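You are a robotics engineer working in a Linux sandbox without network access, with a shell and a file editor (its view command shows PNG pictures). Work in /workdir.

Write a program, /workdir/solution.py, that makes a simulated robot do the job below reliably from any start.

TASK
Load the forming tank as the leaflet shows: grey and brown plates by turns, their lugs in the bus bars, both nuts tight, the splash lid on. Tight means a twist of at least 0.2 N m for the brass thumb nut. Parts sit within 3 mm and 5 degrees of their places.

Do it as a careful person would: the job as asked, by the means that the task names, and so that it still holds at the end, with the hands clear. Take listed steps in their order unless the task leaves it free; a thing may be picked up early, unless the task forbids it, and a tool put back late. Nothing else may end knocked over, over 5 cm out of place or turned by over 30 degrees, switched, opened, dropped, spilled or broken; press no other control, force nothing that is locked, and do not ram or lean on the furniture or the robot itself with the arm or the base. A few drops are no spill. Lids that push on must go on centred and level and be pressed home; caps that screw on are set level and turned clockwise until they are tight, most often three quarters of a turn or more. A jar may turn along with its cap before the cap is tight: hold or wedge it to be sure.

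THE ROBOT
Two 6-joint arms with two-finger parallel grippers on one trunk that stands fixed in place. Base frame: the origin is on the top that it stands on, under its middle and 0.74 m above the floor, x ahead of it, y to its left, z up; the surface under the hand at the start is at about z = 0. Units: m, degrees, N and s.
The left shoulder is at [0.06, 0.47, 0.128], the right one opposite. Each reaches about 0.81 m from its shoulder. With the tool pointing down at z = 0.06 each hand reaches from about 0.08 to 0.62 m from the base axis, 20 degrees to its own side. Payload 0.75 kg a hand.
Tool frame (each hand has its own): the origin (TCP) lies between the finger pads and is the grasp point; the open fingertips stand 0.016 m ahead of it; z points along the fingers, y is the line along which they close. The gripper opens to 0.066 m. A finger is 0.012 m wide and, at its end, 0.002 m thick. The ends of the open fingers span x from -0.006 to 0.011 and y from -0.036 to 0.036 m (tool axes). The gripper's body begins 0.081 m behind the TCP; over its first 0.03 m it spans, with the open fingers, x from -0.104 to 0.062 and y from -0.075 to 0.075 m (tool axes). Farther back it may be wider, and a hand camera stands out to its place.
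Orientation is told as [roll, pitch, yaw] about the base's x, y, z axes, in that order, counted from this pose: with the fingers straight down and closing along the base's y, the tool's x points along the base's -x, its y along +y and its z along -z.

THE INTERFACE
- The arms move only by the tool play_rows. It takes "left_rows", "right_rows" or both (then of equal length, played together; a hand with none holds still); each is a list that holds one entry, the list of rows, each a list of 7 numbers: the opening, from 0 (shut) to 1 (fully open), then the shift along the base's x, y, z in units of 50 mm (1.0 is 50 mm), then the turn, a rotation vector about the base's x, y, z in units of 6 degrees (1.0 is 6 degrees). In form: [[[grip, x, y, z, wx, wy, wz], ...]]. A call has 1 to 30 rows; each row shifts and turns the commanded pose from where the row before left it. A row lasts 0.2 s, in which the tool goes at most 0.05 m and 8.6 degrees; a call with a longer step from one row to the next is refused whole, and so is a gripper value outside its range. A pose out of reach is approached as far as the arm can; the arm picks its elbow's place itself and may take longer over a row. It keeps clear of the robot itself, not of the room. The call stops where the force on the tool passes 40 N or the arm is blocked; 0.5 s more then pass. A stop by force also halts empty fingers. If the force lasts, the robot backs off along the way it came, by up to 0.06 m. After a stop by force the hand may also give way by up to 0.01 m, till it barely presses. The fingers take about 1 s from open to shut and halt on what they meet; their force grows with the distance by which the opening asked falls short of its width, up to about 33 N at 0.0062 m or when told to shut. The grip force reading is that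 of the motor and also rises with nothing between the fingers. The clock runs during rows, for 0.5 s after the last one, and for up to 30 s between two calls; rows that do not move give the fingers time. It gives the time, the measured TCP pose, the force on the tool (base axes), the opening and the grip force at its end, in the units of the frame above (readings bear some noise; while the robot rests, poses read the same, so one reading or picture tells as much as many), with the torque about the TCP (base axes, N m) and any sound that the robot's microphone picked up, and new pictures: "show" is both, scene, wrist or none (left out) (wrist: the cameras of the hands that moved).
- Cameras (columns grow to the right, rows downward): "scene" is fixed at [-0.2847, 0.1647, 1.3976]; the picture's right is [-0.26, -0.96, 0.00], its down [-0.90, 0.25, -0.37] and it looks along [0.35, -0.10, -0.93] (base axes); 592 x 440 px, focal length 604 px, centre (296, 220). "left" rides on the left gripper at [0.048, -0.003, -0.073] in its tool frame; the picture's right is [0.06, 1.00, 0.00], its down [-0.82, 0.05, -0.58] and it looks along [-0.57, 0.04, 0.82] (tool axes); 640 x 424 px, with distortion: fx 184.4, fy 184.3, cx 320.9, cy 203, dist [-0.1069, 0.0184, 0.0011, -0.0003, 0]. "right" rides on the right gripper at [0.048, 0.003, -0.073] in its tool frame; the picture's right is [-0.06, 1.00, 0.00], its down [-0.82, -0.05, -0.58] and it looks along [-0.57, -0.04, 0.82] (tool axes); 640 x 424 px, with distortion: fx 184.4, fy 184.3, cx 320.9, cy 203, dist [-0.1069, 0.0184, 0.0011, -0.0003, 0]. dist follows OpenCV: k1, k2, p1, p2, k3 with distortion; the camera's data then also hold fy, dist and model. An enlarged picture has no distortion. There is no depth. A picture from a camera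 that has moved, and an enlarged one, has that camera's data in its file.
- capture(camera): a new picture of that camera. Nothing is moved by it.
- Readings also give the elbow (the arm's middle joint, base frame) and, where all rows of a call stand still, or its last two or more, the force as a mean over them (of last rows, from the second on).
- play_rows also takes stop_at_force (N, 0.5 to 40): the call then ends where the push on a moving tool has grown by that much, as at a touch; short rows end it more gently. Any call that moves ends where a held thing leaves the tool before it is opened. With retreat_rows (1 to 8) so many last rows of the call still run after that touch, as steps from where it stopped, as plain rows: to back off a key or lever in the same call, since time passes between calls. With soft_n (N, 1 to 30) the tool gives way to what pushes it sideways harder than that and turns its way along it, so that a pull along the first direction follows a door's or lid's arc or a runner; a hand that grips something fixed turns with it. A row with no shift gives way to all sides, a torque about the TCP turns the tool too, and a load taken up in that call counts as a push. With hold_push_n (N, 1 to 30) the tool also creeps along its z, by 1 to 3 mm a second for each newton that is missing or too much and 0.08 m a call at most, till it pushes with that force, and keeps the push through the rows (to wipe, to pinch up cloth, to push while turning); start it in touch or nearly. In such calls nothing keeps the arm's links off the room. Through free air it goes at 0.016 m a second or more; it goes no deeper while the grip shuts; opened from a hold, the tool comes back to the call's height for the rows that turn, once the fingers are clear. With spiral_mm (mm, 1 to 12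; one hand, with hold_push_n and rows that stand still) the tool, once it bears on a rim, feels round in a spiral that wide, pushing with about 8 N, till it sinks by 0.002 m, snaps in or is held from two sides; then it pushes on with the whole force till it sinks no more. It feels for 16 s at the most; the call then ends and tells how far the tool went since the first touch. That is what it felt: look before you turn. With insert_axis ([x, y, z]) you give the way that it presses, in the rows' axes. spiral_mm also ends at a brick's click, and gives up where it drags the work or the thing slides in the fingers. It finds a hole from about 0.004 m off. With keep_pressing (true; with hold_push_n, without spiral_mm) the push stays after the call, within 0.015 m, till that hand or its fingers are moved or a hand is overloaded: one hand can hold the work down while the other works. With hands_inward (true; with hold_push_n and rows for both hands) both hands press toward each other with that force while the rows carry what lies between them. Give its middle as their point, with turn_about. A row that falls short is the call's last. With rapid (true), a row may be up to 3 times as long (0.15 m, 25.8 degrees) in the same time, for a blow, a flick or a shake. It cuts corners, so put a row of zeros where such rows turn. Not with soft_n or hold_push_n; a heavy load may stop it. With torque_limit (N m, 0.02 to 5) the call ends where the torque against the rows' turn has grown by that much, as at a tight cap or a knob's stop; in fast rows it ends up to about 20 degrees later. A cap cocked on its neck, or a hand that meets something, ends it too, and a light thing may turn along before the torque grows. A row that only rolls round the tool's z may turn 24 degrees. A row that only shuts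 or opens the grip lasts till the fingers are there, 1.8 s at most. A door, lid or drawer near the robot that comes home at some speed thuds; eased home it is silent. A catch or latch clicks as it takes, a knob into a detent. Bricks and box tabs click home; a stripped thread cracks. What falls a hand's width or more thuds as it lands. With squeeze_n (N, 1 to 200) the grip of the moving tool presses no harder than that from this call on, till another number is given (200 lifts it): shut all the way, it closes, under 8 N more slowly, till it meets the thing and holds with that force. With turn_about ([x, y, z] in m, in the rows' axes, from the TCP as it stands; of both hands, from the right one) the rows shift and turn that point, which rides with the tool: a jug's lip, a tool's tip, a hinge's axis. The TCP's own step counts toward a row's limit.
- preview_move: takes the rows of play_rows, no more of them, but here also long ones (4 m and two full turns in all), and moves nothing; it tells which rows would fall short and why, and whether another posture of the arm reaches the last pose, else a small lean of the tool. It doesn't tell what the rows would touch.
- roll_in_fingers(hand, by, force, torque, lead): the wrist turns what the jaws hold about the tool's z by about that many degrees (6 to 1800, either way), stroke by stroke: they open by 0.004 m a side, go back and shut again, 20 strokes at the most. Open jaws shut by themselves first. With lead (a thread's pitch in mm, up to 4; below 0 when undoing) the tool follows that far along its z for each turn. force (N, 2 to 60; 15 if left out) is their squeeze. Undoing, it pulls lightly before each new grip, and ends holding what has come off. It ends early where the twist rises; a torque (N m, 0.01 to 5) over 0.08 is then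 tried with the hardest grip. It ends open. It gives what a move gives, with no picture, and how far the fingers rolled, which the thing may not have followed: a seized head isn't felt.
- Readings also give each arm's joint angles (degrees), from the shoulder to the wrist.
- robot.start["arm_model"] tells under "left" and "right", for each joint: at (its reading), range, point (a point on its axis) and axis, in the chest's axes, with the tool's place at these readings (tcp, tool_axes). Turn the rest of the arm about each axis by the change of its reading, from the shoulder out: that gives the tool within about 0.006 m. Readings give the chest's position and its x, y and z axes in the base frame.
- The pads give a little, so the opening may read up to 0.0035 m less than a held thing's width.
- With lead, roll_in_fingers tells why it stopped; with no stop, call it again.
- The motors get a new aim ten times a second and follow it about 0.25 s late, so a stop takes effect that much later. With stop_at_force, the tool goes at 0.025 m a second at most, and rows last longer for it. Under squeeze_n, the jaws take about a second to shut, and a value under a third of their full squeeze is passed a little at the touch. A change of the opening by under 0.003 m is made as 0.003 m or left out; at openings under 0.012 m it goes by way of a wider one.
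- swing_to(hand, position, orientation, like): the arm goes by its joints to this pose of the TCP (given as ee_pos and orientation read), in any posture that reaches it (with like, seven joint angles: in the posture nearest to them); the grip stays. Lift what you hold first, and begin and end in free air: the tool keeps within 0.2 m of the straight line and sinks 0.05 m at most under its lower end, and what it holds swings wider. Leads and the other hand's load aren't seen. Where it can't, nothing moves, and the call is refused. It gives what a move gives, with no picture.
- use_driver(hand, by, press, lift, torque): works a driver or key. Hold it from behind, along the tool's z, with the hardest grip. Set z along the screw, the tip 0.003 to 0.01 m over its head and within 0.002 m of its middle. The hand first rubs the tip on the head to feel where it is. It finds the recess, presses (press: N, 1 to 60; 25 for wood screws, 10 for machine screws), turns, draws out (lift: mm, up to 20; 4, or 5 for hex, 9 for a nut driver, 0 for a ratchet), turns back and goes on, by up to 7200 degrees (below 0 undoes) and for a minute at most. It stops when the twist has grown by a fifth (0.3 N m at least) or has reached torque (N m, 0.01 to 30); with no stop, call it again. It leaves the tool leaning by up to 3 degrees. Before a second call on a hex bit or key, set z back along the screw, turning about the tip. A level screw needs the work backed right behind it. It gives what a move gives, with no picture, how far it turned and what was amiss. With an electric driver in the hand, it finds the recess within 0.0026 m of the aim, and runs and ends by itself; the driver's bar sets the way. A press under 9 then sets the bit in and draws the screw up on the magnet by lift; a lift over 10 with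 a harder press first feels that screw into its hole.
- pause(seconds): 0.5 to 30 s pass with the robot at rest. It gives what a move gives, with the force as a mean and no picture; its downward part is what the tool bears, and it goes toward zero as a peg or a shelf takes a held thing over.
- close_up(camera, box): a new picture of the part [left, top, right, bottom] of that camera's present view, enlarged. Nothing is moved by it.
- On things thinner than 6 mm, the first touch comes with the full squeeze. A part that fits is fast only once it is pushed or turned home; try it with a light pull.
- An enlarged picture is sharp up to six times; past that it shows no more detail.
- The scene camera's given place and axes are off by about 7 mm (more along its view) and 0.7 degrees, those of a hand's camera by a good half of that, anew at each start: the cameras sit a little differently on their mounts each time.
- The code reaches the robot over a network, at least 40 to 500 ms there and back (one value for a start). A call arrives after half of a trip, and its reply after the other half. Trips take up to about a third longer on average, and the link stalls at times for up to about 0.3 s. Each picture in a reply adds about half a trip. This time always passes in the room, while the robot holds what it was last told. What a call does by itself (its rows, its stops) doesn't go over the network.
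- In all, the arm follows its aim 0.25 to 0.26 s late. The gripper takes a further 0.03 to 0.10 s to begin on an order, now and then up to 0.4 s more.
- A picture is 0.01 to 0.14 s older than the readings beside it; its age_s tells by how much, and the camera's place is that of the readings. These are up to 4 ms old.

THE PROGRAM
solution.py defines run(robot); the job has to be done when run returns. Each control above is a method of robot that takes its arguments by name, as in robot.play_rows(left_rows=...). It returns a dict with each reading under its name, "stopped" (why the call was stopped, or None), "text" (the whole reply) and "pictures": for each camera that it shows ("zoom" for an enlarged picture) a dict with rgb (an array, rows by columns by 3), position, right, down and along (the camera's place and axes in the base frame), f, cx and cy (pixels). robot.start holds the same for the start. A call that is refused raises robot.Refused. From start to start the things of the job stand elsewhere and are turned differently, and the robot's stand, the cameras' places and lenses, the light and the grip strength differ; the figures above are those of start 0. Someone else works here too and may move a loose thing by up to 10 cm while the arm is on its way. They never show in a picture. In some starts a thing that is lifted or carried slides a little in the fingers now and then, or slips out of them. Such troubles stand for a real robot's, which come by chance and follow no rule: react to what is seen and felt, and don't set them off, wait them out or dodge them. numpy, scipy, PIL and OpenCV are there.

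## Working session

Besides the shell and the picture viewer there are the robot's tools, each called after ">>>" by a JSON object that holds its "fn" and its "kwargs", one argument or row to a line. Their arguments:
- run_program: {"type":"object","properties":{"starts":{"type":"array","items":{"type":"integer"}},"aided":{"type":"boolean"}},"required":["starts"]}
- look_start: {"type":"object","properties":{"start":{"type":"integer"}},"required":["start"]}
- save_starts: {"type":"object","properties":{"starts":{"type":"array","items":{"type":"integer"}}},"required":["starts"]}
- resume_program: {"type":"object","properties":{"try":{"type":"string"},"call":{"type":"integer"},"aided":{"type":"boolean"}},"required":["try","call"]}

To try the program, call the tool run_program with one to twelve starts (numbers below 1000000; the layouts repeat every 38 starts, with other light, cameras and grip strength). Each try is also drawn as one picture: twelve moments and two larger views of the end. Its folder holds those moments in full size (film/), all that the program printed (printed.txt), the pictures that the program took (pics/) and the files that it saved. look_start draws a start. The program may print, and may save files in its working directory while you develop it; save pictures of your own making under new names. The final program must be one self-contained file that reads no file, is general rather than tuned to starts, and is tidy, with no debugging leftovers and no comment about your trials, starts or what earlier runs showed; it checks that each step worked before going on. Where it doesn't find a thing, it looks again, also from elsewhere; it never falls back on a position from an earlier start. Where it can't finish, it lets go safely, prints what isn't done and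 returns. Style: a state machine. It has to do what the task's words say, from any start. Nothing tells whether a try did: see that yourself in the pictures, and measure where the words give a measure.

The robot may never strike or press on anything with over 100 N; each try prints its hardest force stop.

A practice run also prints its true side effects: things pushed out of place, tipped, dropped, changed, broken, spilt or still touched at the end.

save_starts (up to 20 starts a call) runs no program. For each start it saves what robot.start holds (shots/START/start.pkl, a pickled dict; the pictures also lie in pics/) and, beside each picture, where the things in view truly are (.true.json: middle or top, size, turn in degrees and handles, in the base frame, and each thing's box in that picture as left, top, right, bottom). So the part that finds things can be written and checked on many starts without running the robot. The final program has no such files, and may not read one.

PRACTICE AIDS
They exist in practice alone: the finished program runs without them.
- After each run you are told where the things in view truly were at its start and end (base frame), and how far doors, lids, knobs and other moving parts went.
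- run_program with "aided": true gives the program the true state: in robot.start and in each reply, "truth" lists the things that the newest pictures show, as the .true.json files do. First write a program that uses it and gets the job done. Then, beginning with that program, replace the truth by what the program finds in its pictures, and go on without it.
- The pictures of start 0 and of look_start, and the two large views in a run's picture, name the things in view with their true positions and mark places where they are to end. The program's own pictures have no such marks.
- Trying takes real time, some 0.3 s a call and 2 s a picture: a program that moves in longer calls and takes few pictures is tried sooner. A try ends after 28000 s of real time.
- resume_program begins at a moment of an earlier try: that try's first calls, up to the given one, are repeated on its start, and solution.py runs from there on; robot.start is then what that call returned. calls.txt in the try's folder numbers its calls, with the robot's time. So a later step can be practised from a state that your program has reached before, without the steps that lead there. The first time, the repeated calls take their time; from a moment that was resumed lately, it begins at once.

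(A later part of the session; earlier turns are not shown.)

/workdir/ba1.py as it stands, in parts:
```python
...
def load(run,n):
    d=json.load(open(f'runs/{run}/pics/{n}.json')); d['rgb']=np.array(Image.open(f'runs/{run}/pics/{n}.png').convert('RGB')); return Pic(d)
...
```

```bash
cd /workdir && ls -la && cat vis.py && cat models.py && cat kin.py
```

```text
total 628636
drwxr-xr-x  8 agent agent      4096 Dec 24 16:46 .
drwxr-xr-x 22 root  root       4096 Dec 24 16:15 ..
drwxr-xr-x  2 agent agent      4096 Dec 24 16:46 __pycache__
-rw-r--r--  1 agent agent      6545 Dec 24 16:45 arm.pkl
-rw-r--r--  1 agent agent      3134 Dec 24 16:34 ba1.py
-rw-r--r--  1 agent agent      2262 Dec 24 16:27 base.py
-rw-r--r--  1 agent agent      1329 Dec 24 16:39 c1.py
-rw-r--r--  1 agent agent       923 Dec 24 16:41 c2.py
-rw-r--r--  1 agent agent      1844 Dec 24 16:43 c3.py
-rw-r--r--  1 agent agent      2209 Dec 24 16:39 calib.py
-rw-r--r--  1 agent agent      1130 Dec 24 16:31 k1.py
-rw-r--r--  1 agent agent       675 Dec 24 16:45 k2.py
-rw-r--r--  1 agent agent      1445 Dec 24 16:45 k3.py
-rw-r--r--  1 agent agent      1326 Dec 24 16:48 kin.py
-rw-r--r--  1 agent agent       301 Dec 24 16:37 lg.py
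-rw-r--r--  1 agent agent      2333 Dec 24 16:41 models.py
-rw-r--r--  1 agent agent       570 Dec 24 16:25 mont.py
drwxr-xr-x  2 agent agent      4096 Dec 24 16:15 pics
drwxr-xr-x 12 agent agent      4096 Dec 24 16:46 runs
drwxr-xr-x 40 agent agent      4096 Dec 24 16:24 shots
-rw-r--r--  1 agent agent      1570 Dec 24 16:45 solution.py
-rw-r--r--  1 agent agent 404979303 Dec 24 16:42 st.pkl
drwxr-xr-x  3 agent agent      4096 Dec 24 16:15 start0
-rw-r--r--  1 agent agent       731 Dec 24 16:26 survey.py
-rw-r--r--  1 agent agent 238613599 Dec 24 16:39 tankviews.pkl
drwxr-xr-x  2 agent agent      4096 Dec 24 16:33 v
-rw-r--r--  1 agent agent      9449 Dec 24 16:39 vis.py
import numpy as np, cv2
from scipy.spatial import ConvexHull
from scipy.spatial.transform import Rotation as Rot
MM=0.001
def pose(p=(0,0,0),R=None):
    T=np.eye(4); T[:3,3]=p
    if R is not None: T[:3,:3]=R
    return T
def rot(v): return Rot.from_rotvec(v,degrees=True).as_matrix()
def inv(T): return pose(-T[:3,:3].T@T[:3,3],T[:3,:3].T)
def apply(T,P): return np.asarray(P,float)@T[:3,:3].T+T[:3,3]
def twist(x): return pose(x[:3],Rot.from_rotvec(x[3:]).as_matrix())
def untwist(T): return np.r_[T[:3,3],Rot.from_matrix(T[:3,:3]).as_rotvec()]
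class Pic:
    def __init__(s,d):
        s.rgb=d['rgb']; s.f=d['f']; s.cx=d['cx']; s.cy=d['cy']; s.dist=d.get('dist')
        R=np.array([d['right'],d['down'],d['along']]).T
        s.T=pose(d['position'],Rot.from_matrix(R).as_matrix())
        s.h,s.w=s.rgb.shape[:2]
    def project(s,C):
        z=np.maximum(C[...,2],1e-4); x=C[...,0]/z; y=C[...,1]/z
        if s.dist is not None:
            k1,k2,p1,p2,k3=s.dist; r2=x*x+y*y; g=1+r2*(k1+r2*(k2+r2*k3))
            x,y=x*g+2*p1*x*y+p2*(r2+2*x*x),y*g+p1*(r2+2*y*y)+2*p2*x*y
        return np.stack([s.cx+s.f*x,s.cy+s.f*y],-1)
    def rays(s,uv):
        K=np.array([[s.f,0,s.cx],[0,s.f,s.cy],[0,0,1]])
        xy=cv2.undistortPoints(np.array(uv,float).reshape(-1,1,2),K,None if s.dist is None else np.array(s.dist))[:,0]
        return np.c_[xy,np.ones(len(xy))]

def box(x0,x1,y0,y1,z0,z1):
    return np.array([[x,y,z] for x in (x0,x1) for y in (y0,y1) for z in (z0,z1)],float)
def prism_x(x0,x1,yz): return np.array([[x,y,z] for x in (x0,x1) for y,z in yz],float)
def post(x,y,rings,n=12):
    a=np.arange(n)*2*np.pi/n
    return np.vstack([np.c_[x+r*np.cos(a),y+r*np.sin(a),np.full(n,z)] for r,z in rings])

class Shape:
    """Convex solids (corners in mm) with points sampled along their edges."""
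    def __init__(s,solids,spacing=3.0,masks=()):
        s.planes=[]; a,b,t,n1,n2=[],[],[],[],[]; first=0
        for k,V in enumerate([*solids,*masks]):
            hull=ConvexHull(V*MM); eq=hull.equations
            s.planes.append(np.unique(eq.round(6),axis=0))
            if k>=len(solids): continue
            for i,(tri,nb) in enumerate(zip(hull.simplices,hull.neighbors)):
                for m,j in enumerate(nb):
                    if j>i and eq[i,:3]@eq[j,:3]<0.9995:
                        u,v=np.delete(tri,m); L=np.linalg.norm(V[u]-V[v])
                        n=max(1,int(round(L/(spacing*max(1,np.sqrt(L/25))))))
                        for q in (np.arange(n)+.5)/n:
                            a.append(first+u);b.append(first+v);t.append(q);n1.append(eq[i,:3]);n2.append(eq[j,:3])
            first+=len(V)
        m=max(len(p) for p in s.planes)
        s.planes=np.array([np.vstack([p,np.repeat(p[:1],m-len(p),0)]) for p in s.planes])
        s.corners=np.vstack([*solids,*masks])*MM
        if not solids: return
        s.a,s.b,s.t,s.n1,s.n2=map(np.array,(a,b,t,n1,n2))
        s.place(solids)
        out=s.n1+s.n2; out/=np.linalg.norm(out,axis=1)[:,None]
        s.out=out
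        keep=~s.inside(s.P+.3*MM*s.n1+.1*MM*out)&~s.inside(s.P+.3*MM*s.n2+.1*MM*out)
        keep|=s.inside(s.P+.3*MM*s.n1-.3*MM*s.n2)^s.inside(s.P+.3*MM*s.n2-.3*MM*s.n1) & False
        keep=~s.inside(s.P+.2*MM*out)
        for k in ('a','b','t','n1','n2','out'): setattr(s,k,getattr(s,k)[keep])
        s.place(solids)
    def place(s,solids):
        V=np.vstack(solids)*MM
        s.P=V[s.a]+(V[s.b]-V[s.a])*s.t[:,None]
        D=V[s.b]-V[s.a]; s.D=D/np.linalg.norm(D,axis=1)[:,None]
    def inside(s,P):
        return ((s.planes[...,:3]@P.T+s.planes[...,3:])<0).all(1).any(0)
    def hides(s,eye,P,grow=0.0):
        d0=(s.planes[...,:3]@eye+s.planes[...,3]-grow)[...,None]
        d1=s.planes[...,:3]@P.T+s.planes[...,3:]-grow
        t=d0/np.where(np.abs(d0-d1)<1e-12,1e-12,d0-d1)
        enter=np.where((d0>0)&(d1<=0),t,0).max(1)
        leave=np.where((d0<=0)&(d1>0),t,1).min(1)
        return ((enter<leave)&~((d0>0)&(d1>0)).any(1)).any(0)
    def visible(s,eye):
        v=eye-s.P; v/=np.linalg.norm(v,axis=1)[:,None]
        f1=(v*s.n1).sum(1)>0; f2=(v*s.n2).sum(1)>0
        i=np.flatnonzero((f1^f2)|(f1&f2&((s.n1*s.n2).sum(1)<.8)))
        return i[~s.hides(eye,s.P[i]+.25*MM*s.out[i])]

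def gradients(pic):
    if not hasattr(pic,'grad'):
        g=cv2.GaussianBlur(np.log(pic.rgb.astype(np.float32)+40),(0,0),0.9)
        pic.grad=[cv2.Sobel(g,-1,*d,ksize=3,scale=1/8) for d in ((1,0),(0,1))]
    return pic.grad
def strength(gx,gy,nx,ny):
    gn=((gx*nx+gy*ny)**2).sum(-1); gt=((gy*nx-gx*ny)**2).sum(-1)
    return np.sqrt(np.maximum(gn-3*gt,0))
G0=0.015
def edge_maps(pic):
    if not hasattr(pic,'maps'):
        gx,gy=gradients(pic); pic.maps=[]
        for a in np.arange(8)*np.pi/8:
            g=strength(gx,gy,np.float32(np.cos(a)),np.float32(np.sin(a)))
            e=g*g/(g*g+G0*G0)
            e=cv2.GaussianBlur(cv2.dilate(e,np.ones((3,3))),(0,0),1.5)
            pic.maps.append(e-0.7*cv2.blur(e,(25,25)))
        pic.maps=np.array(pic.maps)
    return pic.maps
def outline(pic,shape,T,blockers=()):
    i=shape.visible(inv(T)[:3,3]); C=apply(T,shape.P[i])
    ok=(C[:,2]>.02)&(np.hypot(C[:,0],C[:,1])<2.2*C[:,2]); i,C=i[ok],C[ok]
    uv=pic.project(C); t=pic.project(C+MM*shape.D[i]@T[:3,:3].T)-uv
    L=np.linalg.norm(t,axis=1)
    ok=(uv>4).all(1)&(uv[:,0]<pic.w-5)&(uv[:,1]<pic.h-5)&(L>.12*pic.f*MM/C[:,2])
    for other,To,grow in blockers:
        Ti=inv(To); j=np.flatnonzero(ok); ok[j]=~other.hides(Ti[:3,3],apply(Ti,C[j]),grow)
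    t=t[ok]/L[ok,None]
    return i[ok],uv[ok],np.c_[-t[:,1],t[:,0]]
def peaks(pic,uv,n,reach,keep=4):
    s=np.arange(-reach,reach+.01,.5); t=np.c_[n[:,1],-n[:,0]]
    gx=gy=0
    for d in (-2,0,2):
        m=(uv[:,None]+s[:,None]*n[:,None]+d*t[:,None]).astype(np.float32)
        a,b=[cv2.remap(g,m[...,0],m[...,1],cv2.INTER_LINEAR,borderMode=cv2.BORDER_CONSTANT) for g in gradients(pic)]
        gx=gx+a/3; gy=gy+b/3
    g=strength(gx,gy,n[:,0,None,None],n[:,1,None,None])
    l,c,r=g[:,:-2],g[:,1:-1],g[:,2:]
    top=(c>l)&(c>=r)
    at=s[1:-1]+.25*(l-r)/np.where(top,l-2*c+r,-1)
    w=np.where(top,c*c/(c*c+G0*G0),0)
    k=np.argsort(-w*np.exp(-.5*(at/reach)**2),axis=1)[:,:keep]
    return np.take_along_axis(at,k,1),np.take_along_axis(w,k,1)
def assign(r,at,w,sig):
    p=w*np.exp(-.5*((at-r[:,None])/sig)**2)
    tot=p.sum(1)
    return (p*at).sum(1)/(tot+1e-9)-r,tot/(tot+.25)
def refine(pics,shape,A,B,sigma,x,blockers=(),widths=(5,2.5,1.2,.8)):
    for sig in widths:
        obs=[]
        for pic in pics:
            i,uv,n=outline(pic,shape,A@twist(x)@B,blockers)
            if len(i): obs.append((pic,shape.P[i],uv,n,*peaks(pic,uv,n,max(3,2.5*sig))))
        if not obs: return x,0.,np.diag(sigma**2)
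        def offs(x):
            T=A@twist(x)@B
            return np.concatenate([((pic.project(apply(T,P))-uv)*n).sum(1) for pic,P,uv,n,_,_ in obs])
        at=np.vstack([o[4] for o in obs]); w=np.vstack([o[5] for o in obs])
        r0=offs(x); J=np.array([(offs(x+d)-r0)/1e-6 for d in np.eye(6)*1e-6]).T
        dx=np.zeros(6)
        for _ in range(6):
            e,W=assign(r0+J@dx,at,w,sig); W=W/(2*max(sig,1))**2
            H=(J.T*W)@J+np.diag(sigma**-2.)
            dx=dx+np.linalg.solve(H,(J.T*W)@e-(x+dx)/sigma**2)
        x=x+dx
    score=(w*np.exp(-.5*((at-(r0+J@dx)[:,None])/1.0)**2)).max(1).mean()
    return x,score,np.linalg.inv(H)
def search(pics,shape,A,B,sigma,blockers=(),n=1500,best=4):
    rng=np.random.default_rng(0); obs=[]
    for pic in pics:
        i,uv,nn=outline(pic,shape,A@B,blockers)
        if len(i)==0: continue
        k=rng.permutation(len(i))[:250]; i,nn=i[k],nn[k]
        obs.append((pic,apply(B,shape.P[i]),np.round(np.arctan2(nn[:,1],nn[:,0])*8/np.pi).astype(int)%8))
    if not obs: return [np.zeros(6)]
    def rate(X):
        R=A[:3,:3]@Rot.from_rotvec(X[:,3:]).as_matrix(); t=apply(A,X[:,:3]); tot=0
        for pic,P,k in obs:
            uv=pic.project(P@R.transpose(0,2,1)+t[:,None]).round().astype(int)
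            u,v=uv[...,0].clip(0,pic.w-1),uv[...,1].clip(0,pic.h-1)
            tot=tot+(edge_maps(pic)[k,v,u]*(u==uv[...,0])*(v==uv[...,1])).mean(1)
        return tot/len(obs)-.002*((X/sigma)**2).sum(1)
    X=rng.normal(size=(n,6))*sigma
    for spread in (.45,.3,.2,.12,.07):
        X=X[np.argsort(-rate(X))[:n//25]]
        X=np.vstack([X,np.repeat(X,12,0)+rng.normal(size=(12*len(X),6))*sigma*spread])
    X=X[np.argsort(-rate(X))[:n//10]]
    pic,P,_=obs[0]; U=[pic.project(apply(A@twist(x),P[:30])) for x in X]; out=[]
    for k in range(len(X)):
        if all(np.abs(U[k]-U[j]).mean()>2 for j in out): out.append(k)
    return [X[k] for k in out[:best]]
def fit(pics,shape,A,B,sigma,blockers=(),wide=True):
    sigma=np.r_[np.array(sigma[:3])*MM,np.radians(sigma[3:])]
    starts=[np.zeros(6)]+(search(pics,shape,A,B,sigma,blockers) if wide else [])
    res=[refine(pics,shape,A,B,sigma,x,blockers) for x in starts]
    x,score,cov=max(res,key=lambda r:r[1]-.002*((r[0]/sigma)**2).sum())
    return A@twist(x)@B,score,x,cov
def draw(pic,items,scale=2):
    im=cv2.resize(pic.rgb,None,fx=scale,fy=scale,interpolation=cv2.INTER_CUBIC)
    for k,(shape,T,bl) in enumerate(items):
        i,uv,n=outline(pic,shape,T,bl)
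        for p,q in zip((uv+.5)*scale-.5,n):
            t=np.array([q[1],-q[0]])*1.5
            cv2.line(im,tuple(np.round((p-t)*16).astype(int)),tuple(np.round((p+t)*16).astype(int)),[(255,0,255),(0,255,0),(255,255,0),(0,255,255)][k%4],1,cv2.LINE_AA,4)
    return im
from vis import *
TP=dict(bx=55,by=119.5,bz=4,ox=44.5,oy=104,top=86,ix=39.5,iy=77,rx=32,pitch=16,gap=2.2,rtop=86,rch=6,rw=3,floor=7,
 sx=27,sy=91,pw=9,pl=13,pz=99,stud=124,pin=114,kx=17,ky0=83,ky1=101,kz=94)
def tank(p):
    g=type('o',(),p); S=[box(-g.bx,g.bx,-g.by,g.by,0,g.bz),box(-g.ix,g.ix,-g.iy,g.iy,0,g.floor)]
    for s in (-1,1):
        S.append(box(s*g.ix,s*g.ox,-g.iy,g.iy,g.bz,g.top))
        S.append(box(-g.ox,g.ox,s*g.iy,s*g.oy,g.bz,g.top))
        S.append(box(-g.kx,g.kx,s*g.ky0,s*g.ky1,g.top,g.kz))
        for k in range(-5,5):
            y=(k+.5)*g.pitch; h=g.pitch/2-g.gap
            yz=[(-h,g.floor),(h,g.floor),(h,g.rtop-g.rch),(g.rw,g.rtop),(-g.rw,g.rtop),(-h,g.rtop-g.rch)]
            S.append(prism_x(s*g.rx,s*g.ix,[(y+a,z) for a,z in yz]))
        for t in (-1,1):
            S.append(box(s*g.sx-g.pw,s*g.sx+g.pw,t*g.sy-g.pl,t*g.sy+g.pl,g.top,g.pz))
            S.append(post(s*g.sx,t*g.sy,[(4,g.pz),(4,g.stud-1),(3,g.stud)] if s==t else [(4,g.pz),(4,g.pin-5),(2,g.pin)]))
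    return S
def fingers(w):
    w=w/2/MM;S=[]
    for s in (-1,1):
        S.append(np.array([[x,s*(w+y),z] for x,y,z in [(-6,0,16),(6,0,16),(-6,2.5,16),(6,2.5,16),(-24,0,-45),(22,0,-45),(-24,22,-45),(22,22,-45)]],float))
        S.append(box(-25,25,s*(w+10),s*(w+48),-80,-22))
    S.append(box(-104,25,-75,75,-110,-60))
    return S
RP=dict(rbx=46,rbe=27,rbz=3,rox=43,roe=16,ktop=33,rix=39,rgap=2.5,rmid=32,yl=256,yr=-254,ph=79.5,lx=27,lw=6,lean=1.8)
def plate(p,side=1):
    g=type('o',(),p)
    return [box(-38,38,-1.5,1.5,0,g.ph),box(side*g.lx-g.lw,side*g.lx+g.lw,-1.5,1.5,g.ph,104)]
def rack(p,yc,n):
    g=type('o',(),p); h=(n-1)*17
    S=[box(-g.rbx,g.rbx,yc-h-g.rbe,yc+h+g.rbe,0,g.rbz)]
    for s in (-1,1): S.append(box(s*g.rix,s*g.rox,yc-h-g.roe,yc+h+g.roe,g.rbz,g.ktop))
    ys=[yc-h-g.roe]+[yc-h+34*k+d for k in range(n) for d in (-g.rgap,g.rgap)]+[yc+h+g.roe]
    for k in range(n+1): S.append(box(-g.rix,g.rix,ys[2*k],ys[2*k+1],g.rbz,g.rmid))
    return S
def station(p):
    S=tank(p)+rack(p,p['yl'],5)+rack(p,p['yr'],4)
    for yc,n,leans in ((p['yl'],5,[-1,1,-1,-1,1]),(p['yr'],4,[-1,1,-1,-1])):
        for k in range(n):
            y=yc+(n-1)*17-34*k
            for V in plate(p,1 if k%2==0 else -1):
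                S.append(V@rot([-leans[k]*p['lean'],0,0]).T+[0,y+leans[k]*p.get('dy',0),6])
    return S
from vis import *
R0=np.diag([-1.,1,-1])
def ori(r,p,y): return Rot.from_euler('xyz',[r,p,y],degrees=True).as_matrix()@R0
def Rz(a): c,s=np.cos(a),np.sin(a); return np.array([[c,-s,0],[s,c,0],[0,0,1]])
def Ry(a): c,s=np.cos(a),np.sin(a); return np.array([[c,0,s],[0,1,0],[-s,0,c]])
def fk(h,q):
    s=1 if h=='left' else -1; q=np.radians(q)
    R=Rz(-s*q[0])@Ry(q[1]); p=np.array([.06,s*.47,.128])+R@[.0595,0,.3]
    R=R@Ry(q[2]); p=p+R@[0,0,.3]; R=R@Rz(-s*q[3])@Ry(q[4])@Rz(-s*q[5])
    return pose(p+R@[0,0,.2],R)
def ik(h,T):
    s=1 if h=='left' else -1
    w=T[:3,3]-.2*T[:3,2]-[.06,s*.47,.128]; a=np.arctan2(w[1],w[0]); r=np.hypot(*w[:2]); D=np.linalg.norm(w)
    L1=np.hypot(.0595,.3); b=np.arctan2(.0595,.3)
    e=np.arccos(np.clip((D*D-L1*L1-.09)/(.6*L1),-1,1))
    q1=np.arctan2(r,w[2])-np.arctan2(.3*np.sin(e),L1+.3*np.cos(e))-b; q2=e+b
    M=(Rz(a)@Ry(q1+q2)).T@T[:3,:3]
    q4=np.arccos(np.clip(M[2,2],-1,1)); q3=np.arctan2(M[1,2],M[0,2]); q5=np.arctan2(M[2,1],-M[2,0])
    return np.degrees([-s*a,q1,q2,-s*q3,q4,-s*q5])
def tool(st,h): return pose(st[h+'_ee_pos'],ori(*st[h+'_orientation']))
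def jac(h,q):
    T=fk(h,q);J=np.zeros((6,6))
    for j in range(6):
        U=fk(h,q+np.eye(6)[j]*.01)
        J[:,j]=np.r_[U[:3,3]-T[:3,3],Rot.from_matrix(U[:3,:3]@T[:3,:3].T).as_rotvec()]/np.radians(.01)
    return J
```

```bash
cd /workdir && cat c3.py && cat base.py && cat lg.py && cat c1.py && cat calib.py && cat mont.py && cat solution.py
```

```text
from calib import *
TP.update(bx=56.2,by=120, bz=4.00, ox=45, oy=103.8, top=88.8, ix=39.8, iy=76, rx=32, pitch=16, gap=1.85, rtop=89.8, rch=4.9, rw=3.25, floor=7.00, sx=27, sy=91.00, pw=8.9, pl=13, pz=99.8, stud=127.8, pin=118, kx=18.1, ky0=82.5, ky1=104, kz=97)
RP.update(rbx=46,rbe=25.5,rbz=3.5,rox=42.5,roe=14,ktop=34,rix=38.8,rgap=2.6,rmid=33.5,yl=0,yr=0,ph=80,lx=27,lw=5.8,lean=1.5,dy=0)
def rk(p,n):
    leans={5:[-1,1,-1,-1,1],4:[-1,1,-1,-1]}[n];S=rack(p,0,n)
    for k in range(n):
        for V in plate(p,1 if k%2==0 else -1): S.append(V@rot([-leans[k]*p['lean'],0,0]).T+[0,(n-1)*17-34*k+leans[k]*p['dy'],6])
    return S
if __name__=='__main__':
  _,V0=pickle.load(open('st.pkl','rb')); ST=Shape(tank(TP))
  runs=('006_start8','006_start21','006_start26','006_start6')
  TT=[fit([V0[10+k][0][0]],ST,V0[10+k][1],np.eye(4),[5,5,5,.5,.5,.5])[0] for k in range(4)]
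  for n,y,k,ids in ((5,.258,1,(14,15,16)),(4,-.25,2,(17,18,19))):
    p=dict(RP);S=Shape(rk(p,n));V=[]
    for i in [10,11,12,13,*ids]:
        ps=[V0[i][0][k if i<14 else 0]]
        T,sc,x,_=fit(ps,S,V0[i][1]@pose([0,y,0]),np.eye(4),[4,4,4,1,1,1] if i>13 else [4,4,4,.3,.3,.3],V0[i][2]);V.append((ps,T,V0[i][2]));print(round(sc,2),end=' ')
    p=calib(lambda p:rk(p,n),p,[a for a in p if a not in('yl','yr','rix')],V,widths=(2,2,1.5,1,1,.8))
    for j in range(4):
        T=fit(V[j][0],Shape(rk(p,n)),V[j][1],np.eye(4),[4,4,4,.5,.5,.5],wide=False)[0]
        D=inv(TT[j])@T; print(untwist(D)*[1e3,1e3,1e3,57,57,57], 'ray',apply(inv(TT[j]),[0,0,0]))
  # joint: tank + racks in scene views
  def st(p): return tank(TP)+[V+[p['xl'],p['Yl'],p['zl']] for V in rk(q,5)]+[V+[p['xr'],p['Yr'],p['zr']] for V in rk(q,4)]
  q=p; V=[(V0[10+k][0],TT[k],[]) for k in range(4)]
  p=dict(xl=0,xr=0,zl=0,zr=0,Yl=258,Yr=-252)
  calib(st,p,list(p),V,widths=(10,8,6,4,3,2,1.5,1,1),psig=5)
import numpy as np, pickle, time, os
from scipy.spatial.transform import Rotation as Rot
R0=np.diag([-1.,1,-1])
def ori(r,p,y): return Rot.from_euler('xyz',[r,p,y],degrees=True).as_matrix()@R0
class Bot:
    def __init__(s,robot):
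        s.r=robot; s.last=dict(robot.start); s.grip={'left':1.,'right':1.}; s.log=[]
    def pose(s,h): return np.array(s.last[h+'_ee_pos']), ori(*s.last[h+'_orientation'])
    def call(s,name,tag=None,**k):
        t=time.time()
        r=getattr(s.r,name)(**k)
        s.last.update({a:b for a,b in r.items() if b is not None and a!='pictures'})
        s.log.append((name,tag,k,r,dict(s.last),time.time()-t))
        return r
    def rel(s,h,d,w=(0,0,0),grip=None,step=.03,astep=8,hold=0,**k):
        if grip is not None: s.grip[h]=grip
        d=np.array(d,float);w=np.array(w,float)
        n=int(max(1,np.ceil(np.linalg.norm(d)/step),np.ceil(np.linalg.norm(w)/astep)))
        rows=[[s.grip[h],*(d/n/.05),*(w/n/6)]]*n+[[s.grip[h],0,0,0,0,0,0]]*hold
        for i in range(0,len(rows),30):
            r=s.call('play_rows',**{h+'_rows':[[list(map(float,x)) for x in rows[i:i+30]]]},**k)
            if r['stopped']: print('STOP',r['stopped']); break
        return r
    def goto(s,h,p,R,it=1,**k):
        for i in range(it):
            p0,Rn=s.pose(h)
            r=s.rel(h,np.array(p)-p0,Rot.from_matrix(R@Rn.T).as_rotvec(degrees=True),**k)
            s.show(h,'goto',p)
        return r
    def show(s,h,tag='',p=None):
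        L=s.last
        print(tag,h,'t',L['t'],L[h+'_ee_pos'],L[h+'_orientation'],'F',L[h+'_wrist_force'],'w',L[h+'_grip_width'],L[h+'_grip_force'],'' if p is None else np.round((np.array(L[h+'_ee_pos'])-p)*1000,1))
    def cap(s,c,tag=None): return s.call('capture',tag,camera=c)['pictures'][c]
    def zoom(s,c,box,tag=None): return s.call('close_up',tag,camera=c,box=[int(b) for b in box])['pictures']['zoom']
    def zoom_at(s,c,cam,P,half,tag=None):
        d=np.array(P)-cam['position']; z=d@cam['along']
        u=cam['cx']+cam['f']*(d@cam['right'])/z; v=cam['cy']+cam['f']*(d@cam['down'])/z
        h=half*cam['f']/z
        H,W=cam['rgb'].shape[:2]
        return s.zoom(c,[max(0,u-h),max(0,v-h*H/W),min(W,u+h),min(H,v+h*H/W)],tag)
    def save(s): pickle.dump(s.log,open('log.pkl','wb'))
import pickle,glob,sys
from vis import *
def pics(run):
    L=pickle.load(open(f'runs/{run}/log.pkl','rb'));out=[]
    for l in L:
        if l[0] in('close_up','capture'):
            p=Pic(list(l[3]['pictures'].values())[0]);p.tag=l[1];p.cam=l[2]['camera'];p.state=l[4];out.append(p)
    return out
from lg import *; from models import *; from mont import mont; from ba1 import load
import time
np.set_printoptions(precision=2,suppress=True,linewidth=170)
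R0=np.diag([-1.,1,-1])
def tool(st,h): return pose(st[h+'_ee_pos'],Rot.from_euler('xyz',st[h+'_orientation'],degrees=True).as_matrix()@R0)
def blk(p):
    if p.cam=='scene': return []
    return [(Shape([],masks=fingers(p.state[p.cam+'_grip_width'])),inv(p.T)@tool(p.state,p.cam),.002)]
if __name__=='__main__':
  P=pics('007_start2'); S=Shape(tank(TP)); print(len(S.P)); ims=[];V=[]
  for g in [(3,),(4,),(5,6,7),(8,9,10),(11,),(18,),(19,),(20,21,22),(23,24),(28,)]:
    p=P[g[0]];t=time.time()
    T,sc,x,cov=fit([p],S,np.eye(4),inv(p.T)@pose([.255,-.0245,0]),[7,7,7,2.5,2.5,2.5],blk(p))
    print(g,round(sc,2),x[:3]*1e3,np.degrees(x[3:]),round(time.time()-t,1))
    ims.append(draw(p,[(S,T,blk(p))],1)); V.append(([P[i] for i in g],T,blk(p)))
  for r,t in (('006_start8',(.305,.0255)),('006_start21',(.305,.026)),('006_start26',(.305,.0255)),('006_start6',(.255,-.0245))):
    p=pics(r)[1]
    A=inv(p.T)@pose([*t,.05])
    T,sc,x,cov=fit([p],S,A,pose([0,0,-.05]),[12,12,12,.7,.7,.7])
    print(r,round(sc,2),x[:3]*1e3,np.degrees(x[3:])); ims.append(draw(p,[(S,T,[])],1)); V.append(([p],T,[]))
  mont(ims[:12],'v/a.png',3,1); pickle.dump(V,open('tankviews.pkl','wb'))
from c1 import *
def calib(fn,p,free,V,widths=(4,3,2,1.5,1,1,.8),spacing=3,psig=2.,dof=(1,1,1,1,1,1)):
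    p=dict(p)
    for sig in widths:
        S=Shape(fn(p),spacing); P0=S.P.copy(); dP=[]
        for k in free:
            S.place(fn({**p,k:p[k]+.01})); dP.append((S.P-P0)/.01)
        S.place(fn(p)); rows=[];n=len(free);N=n+6*len(V)
        for v,(ps,T,bl) in enumerate(V):
            for pic in ps:
                i,uv,nn=outline(pic,S,T,bl)
                if not len(i):continue
                at,w=peaks(pic,uv,nn,max(3,2.5*sig)); J=np.zeros((len(i),N))
                f=lambda T,P:((pic.project(apply(T,P))-uv)*nn).sum(1)
                for k in range(n): J[:,k]=f(T,P0[i]+dP[k][i]*.01)/.01
                for k in range(6): J[:,n+6*v+k]=dof[k]*f(T@twist(np.eye(6)[k]*1e-6),P0[i])/1e-6
                rows.append((J,at,w))
        J,at,w=[np.vstack(x) for x in zip(*rows)]; dx=np.zeros(N)
        pr=np.r_[np.ones(n)/psig**2,np.ones(N-n)/.02**2]
        for _ in range(10):
            e,W=assign(J@dx,at,w,sig); H=(J.T*W)@J+np.diag(pr); dx+=np.linalg.solve(H,(J.T*W)@e-pr*dx)
        for k in range(n): p[free[k]]+=dx[k]
        for v in range(len(V)): V[v]=(V[v][0],V[v][1]@twist(dx[n+6*v:n+6*v+6]),V[v][2])
    print('score',(w*np.exp(-.5*(at-(J@dx)[:,None])**2)).max(1).mean())
    print(', '.join('%s=%.2f'%(k,p[k]) for k in p))
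    return p
if __name__=='__main__':
  V=pickle.load(open('tankviews.pkl','rb')); p={**TP,**RP,'dy':0}
  P=pics('007_start2'); S=Shape(station(p))
  for k,r in enumerate(('006_start8','006_start21','006_start26','006_start6')):
    V[10+k]=(pics(r)[1:4],V[10+k][1],[])
  for i,j in ((0,2),(1,1),(2,0),(15,7),(16,6),(17,5)):
    q=P[i];T0=V[j][1]@inv(inv(V[j][0][0].T)@pose([.255,-.0245,0]))
    T,sc,x,cov=fit([q],S,np.eye(4),T0@inv(q.T)@pose([.255,-.0245,0]),[5,5,5,1.5,1.5,1.5],blk(q)); print(i,sc,x[:3]*1e3,np.degrees(x[3:])); V.append(([q],T,blk(q)))
  free=[k for k in p if k not in('yl',)]
  p=calib(station,p,free,V,widths=(6,5,4,4,3,3))
  p=calib(station,p,free,V)
  pickle.dump((p,V),open('st.pkl','wb')); S=Shape(station(p))
  mont([draw(V[v][0][k],[(S,V[v][1],V[v][2])],1.5) for v,k in ((2,2),(3,2),(10,1),(11,1),(14,0),(18,0))],'v/a.png',2,1)
import sys
from PIL import Image
def mont(files,out,cols=2,scale=1.0):
    ims=[Image.open(f).convert('RGB') if isinstance(f,str) else Image.fromarray(f) for f in files]
    ims=[i.resize((int(i.width*scale),int(i.height*scale)),Image.LANCZOS) for i in ims]
    w=max(i.width for i in ims);h=max(i.height for i in ims)
    rows=(len(ims)+cols-1)//cols
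    M=Image.new('RGB',(w*cols,h*rows))
    for k,i in enumerate(ims): M.paste(i,((k%cols)*w,(k//cols)*h))
    M.save(out)
if __name__=='__main__':
    mont(sys.argv[4:],sys.argv[1],int(sys.argv[2]),float(sys.argv[3]))
import sys; sys.path.insert(0,'/workdir')
from kin import *; from base import Bot; import pickle
np.set_printoptions(precision=2,suppress=True,linewidth=200)
def run(robot):
    b=Bot(robot); b.show=lambda *a,**k:None
    h='right'; C=[tool(robot.start,h)]; rec=[]
    def play(Ts,tag,hold=0,**k):
        rows=[]
        for T in Ts:
            rows.append([1.,*((T[:3,3]-C[0][:3,3])/.05),*(Rot.from_matrix(T[:3,:3]@C[0][:3,:3].T).as_rotvec(degrees=True)/6)]);C[0]=T
        rows+=[[1.,0,0,0,0,0,0]]*hold
        r=b.call('play_rows',**{h+'_rows':[[list(map(float,x)) for x in rows]]},**k)
        rec.append((tag,ik(h,C[0]),ik(h,tool(r,h)),r[h+'_joint angles'],r[h+'_wrist_force'],r[h+'_moment'],r['t']))
    def line(T,n,tag):
        A=C[0];w=Rot.from_matrix(T[:3,:3]@A[:3,:3].T).as_rotvec(degrees=True)
        play([pose(A[:3,3]+(T[:3,3]-A[:3,3])*t,rot(w*t)@A[:3,:3]) for t in np.arange(1,n+1)/n],tag)
    def jt(d,n,tag,hold=0):
        q=ik(h,C[0]);play([fk(h,q+np.array(d)*t) for t in np.arange(1,n+1)/n],tag,hold)
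    line(pose([.26,-.02,.22],ori(0,0,0)),14,'go')
    e=np.array([1,1,-1,1,1,1.])
    for s,n in ((1,8),(-1,14),(1,14)):
        for i in range(n): jt(e*s*.2,1,'step%d'%s)
    for i in range(3): jt(e*0,10,'wait')
    for n in (1,3,10):
        for s in (-1,1): jt(e*s*3,n,'big%d_%d'%(s,n)); jt(e*0,3,'wait')
    line(pose([.26,-.25,.22],ori(0,0,0)),10,'go')
    for s in (1,-1,1,-1): jt(e*s*3,4,'big%d'%s)
    line(pose([.28,0,.22],ori(0,-40,0)),10,'go')
    for s in (1,-1,1,-1): jt(e*s*3,4,'big%d'%s)
    pickle.dump(rec,open('rec.pkl','wb'))
```

View /workdir/start0/pics/000_scene.png

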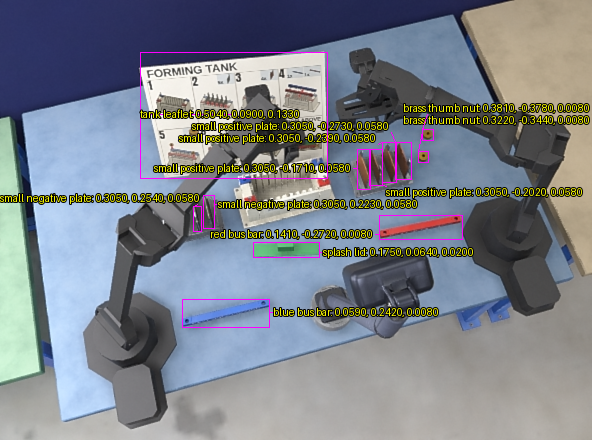

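```bash
cd /workdir && rm -f st.pkl tankviews.pkl && ls shots/0 shots/0/pics start0/pics && cat shots/0/pics/*scene*.true.json | head -c 3000; python3 -c "
import pickle
d=pickle.load(open('shots/0/start.pkl','rb'))
print(d.keys()); print(d['text'][:3000] if 'text' in d else '')
print({k:(v if k!='rgb' else v.shape) for k,v in d['pictures']['left'].items()})
"; cat survey.py
```

```text
shots/0:
pics
start.pkl

shots/0/pics:
000_left.json
000_left.png
000_left.true.json
000_right.json
000_right.png
000_right.true.json
000_scene.json
000_scene.png
000_scene.true.json

start0/pics:
000_left.json
000_left.png
000_right.json
000_right.png
000_scene.json
000_scene.png
{"time_s": 0.0, "things": [{"name": "small negative plate", "centre": [0.305, 0.356, 0.058], "size": [0.003, 0.076, 0.104], "yaw": -90.0, "tilt": 2, "foot_top_z": [0.006, 0.11]}, {"name": "small negative plate", "centre": [0.305, 0.325, 0.058], "size": [0.003, 0.076, 0.104], "yaw": 90.0, "tilt": 2, "foot_top_z": [0.006, 0.11]}, {"name": "small negative plate", "centre": [0.305, 0.288, 0.058], "size": [0.003, 0.076, 0.104], "yaw": -90.0, "tilt": 2, "foot_top_z": [0.006, 0.11]}, {"name": "small negative plate", "centre": [0.305, 0.254, 0.058], "size": [0.003, 0.076, 0.104], "yaw": 90.0, "tilt": 2, "foot_top_z": [0.006, 0.11], "box": [193, 206, 201, 231]}, {"name": "small negative plate", "centre": [0.305, 0.223, 0.058], "size": [0.003, 0.076, 0.104], "yaw": -90.0, "tilt": 2, "foot_top_z": [0.006, 0.11], "box": [203, 195, 214, 228]}, {"name": "small positive plate", "centre": [0.305, -0.171, 0.058], "size": [0.003, 0.076, 0.104], "yaw": -90.0, "tilt": 2, "foot_top_z": [0.006, 0.11], "box": [357, 149, 370, 189]}, {"name": "small positive plate", "centre": [0.305, -0.202, 0.058], "size": [0.003, 0.076, 0.104], "yaw":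 90.0, "tilt": 2, "foot_top_z": [0.006, 0.11], "box": [369, 149, 382, 185]}, {"name": "small positive plate", "centre": [0.305, -0.239, 0.058], "size": [0.003, 0.076, 0.104], "yaw": -90.0, "tilt": 2, "foot_top_z": [0.006, 0.11], "box": [382, 142, 396, 182]}, {"name": "small positive plate", "centre": [0.305, -0.273, 0.058], "size": [0.003, 0.076, 0.104], "yaw": 90.0, "tilt": 2, "foot_top_z": [0.006, 0.11], "box": [395, 142, 411, 179]}, {"name": "red bus bar", "centre": [0.141, -0.272, 0.008], "size": [0.206, 0.016, 0.016], "yaw": 86.0, "tilt": 0, "foot_top_z": [0.0, 0.016], "box": [379, 215, 462, 239]}, {"name": "blue bus bar", "centre": [0.059, 0.242, 0.008], "size": [0.206, 0.016, 0.016], "yaw": 88.0, "tilt": 0, "foot_top_z": [0.0, 0.016], "box": [182, 299, 269, 327]}, {"name": "splash lid", "centre": [0.175, 0.064, 0.02], "size": [0.162, 0.033, 0.04], "yaw": -103.0, "tilt": 0, "foot_top_z": [0.0, 0.04], "box": [253, 242, 319, 257]}, {"name": "brass thumb nut", "centre": [0.322, -0.344, 0.008], "size": [0.026, 0.026, 0.015], "yaw": 21.0, "tilt": 0, "foot_top_z": [0.0, 0.015], "box": [418, 151, 428, 162]}, {"name": "brass thumb nut", "centre": [0.381, -0.378, 0.008], "size": [0.026, 0.026, 0.015], "yaw": 169.0, "tilt": 0, "foot_top_z": [0.0, 0.015], "box": [422, 129, 433, 140]}, {"name": "tank leaflet", "centre": [0.504, 0.09, 0.133], "size": [0.42, 0.193, 0.265], "yaw": -100.0, "tilt": 0, "foot_top_z": [0.0, 0.265], "box": [140, 52, 327, 178]}]}dict_keys(['stopped', 'text', 't', 'left_ee_pos', 'left_orientation', 'left_wrist_force', 'left_moment', 'left_grip_width', 'left_grip_force', 'left_joint angles', 'left_elbow', 'right_ee_pos', 'right_orientation', 'right_wrist_force', 'right_moment', 'right_grip_width', 'right_grip_force', 'right_joint angles', 'right_elbow', 'chest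 position', 'chest axes', 'pictures', 'arm_model'])
t: 0.0
left_ee_pos: [0.281, 0.0625, 0.2684]
left_orientation: [0.8, 0.6, -0.4]
left_wrist_force: [-0.2, 0.3, -0.1]
left_moment: [-0.03, -0.03, 0.0]
left_grip_width: 0.066
left_grip_force: 0.0
left_joint angles: [61.5, 25.3, 0.0, 46.4, 0.1, 109.3, 61.1]
left_elbow: [0.1471, 0.3099, 0.3741]
right_ee_pos: [0.3088, -0.1694, 0.2694]
right_orientation: [-0.5, 0.7, 0.3]
right_wrist_force: [0.4, 0.4, -0.4]
right_moment: [0.0, -0.03, -0.06]
right_grip_width: 0.066
right_grip_force: 0.1
right_joint angles: [50.3, 7.4, 0.0, 72.7, 0.2, 100.8, 49.9]
right_elbow: [0.122, -0.395, 0.4179]
chest position: [0.0001, 0.0001, 0.1279]
chest axes: [[1.0, -0.0004, 0.0], [0.0004, 1.0, 0.0], [0.0, 0.0, 1.0]]
{'position': array([0.2335, 0.0587, 0.3419]), 'right': array([-0.0534,  0.9985,  0.0164]), 'down': array([0.8232, 0.0347, 0.5667]), 'along': array([ 0.5652,  0.0437, -0.8239]), 'f': 184.4, 'cx': 320.9, 'cy': 203.0, 'fy': 184.3, 'dist': array([-0.1069,  0.0184,  0.0011, -0.0003,  0.    ]), 'model': 'radial', 'age_s': 0.039, 'rgb': (424, 640, 3)}
import json,pickle,numpy as np
for s in range(38):
    T={}
    for c in ['scene']:
        d=json.load(open(f'shots/{s}/pics/000_{c}.true.json'))
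        for t in d['things']: T.setdefault(t['name'],[]).append(t)
    st=pickle.load(open(f'shots/{s}/start.pkl','rb'))
    f=lambda t:'(%.3f %.3f %4d)'%(t['centre'][0],t['centre'][1],t['yaw'])
    o=f'{s:2d} '
    for n in T:
        if 'plate' in n:
            o+=n[:9]+' x%.3f '%T[n][0]['centre'][0]+' '.join('%.3f%s'%(t['centre'][1],'+' if t['yaw']>0 else '-') for t in T[n])+' y%d|'%T[n][0]['yaw']
    o+='\n     '
    for n in T:
        if 'plate' not in n: o+=n[:4]+''.join(f(t) for t in T[n])
    print(o, st['pictures']['scene']['position'], st['pictures']['scene']['f'])
```

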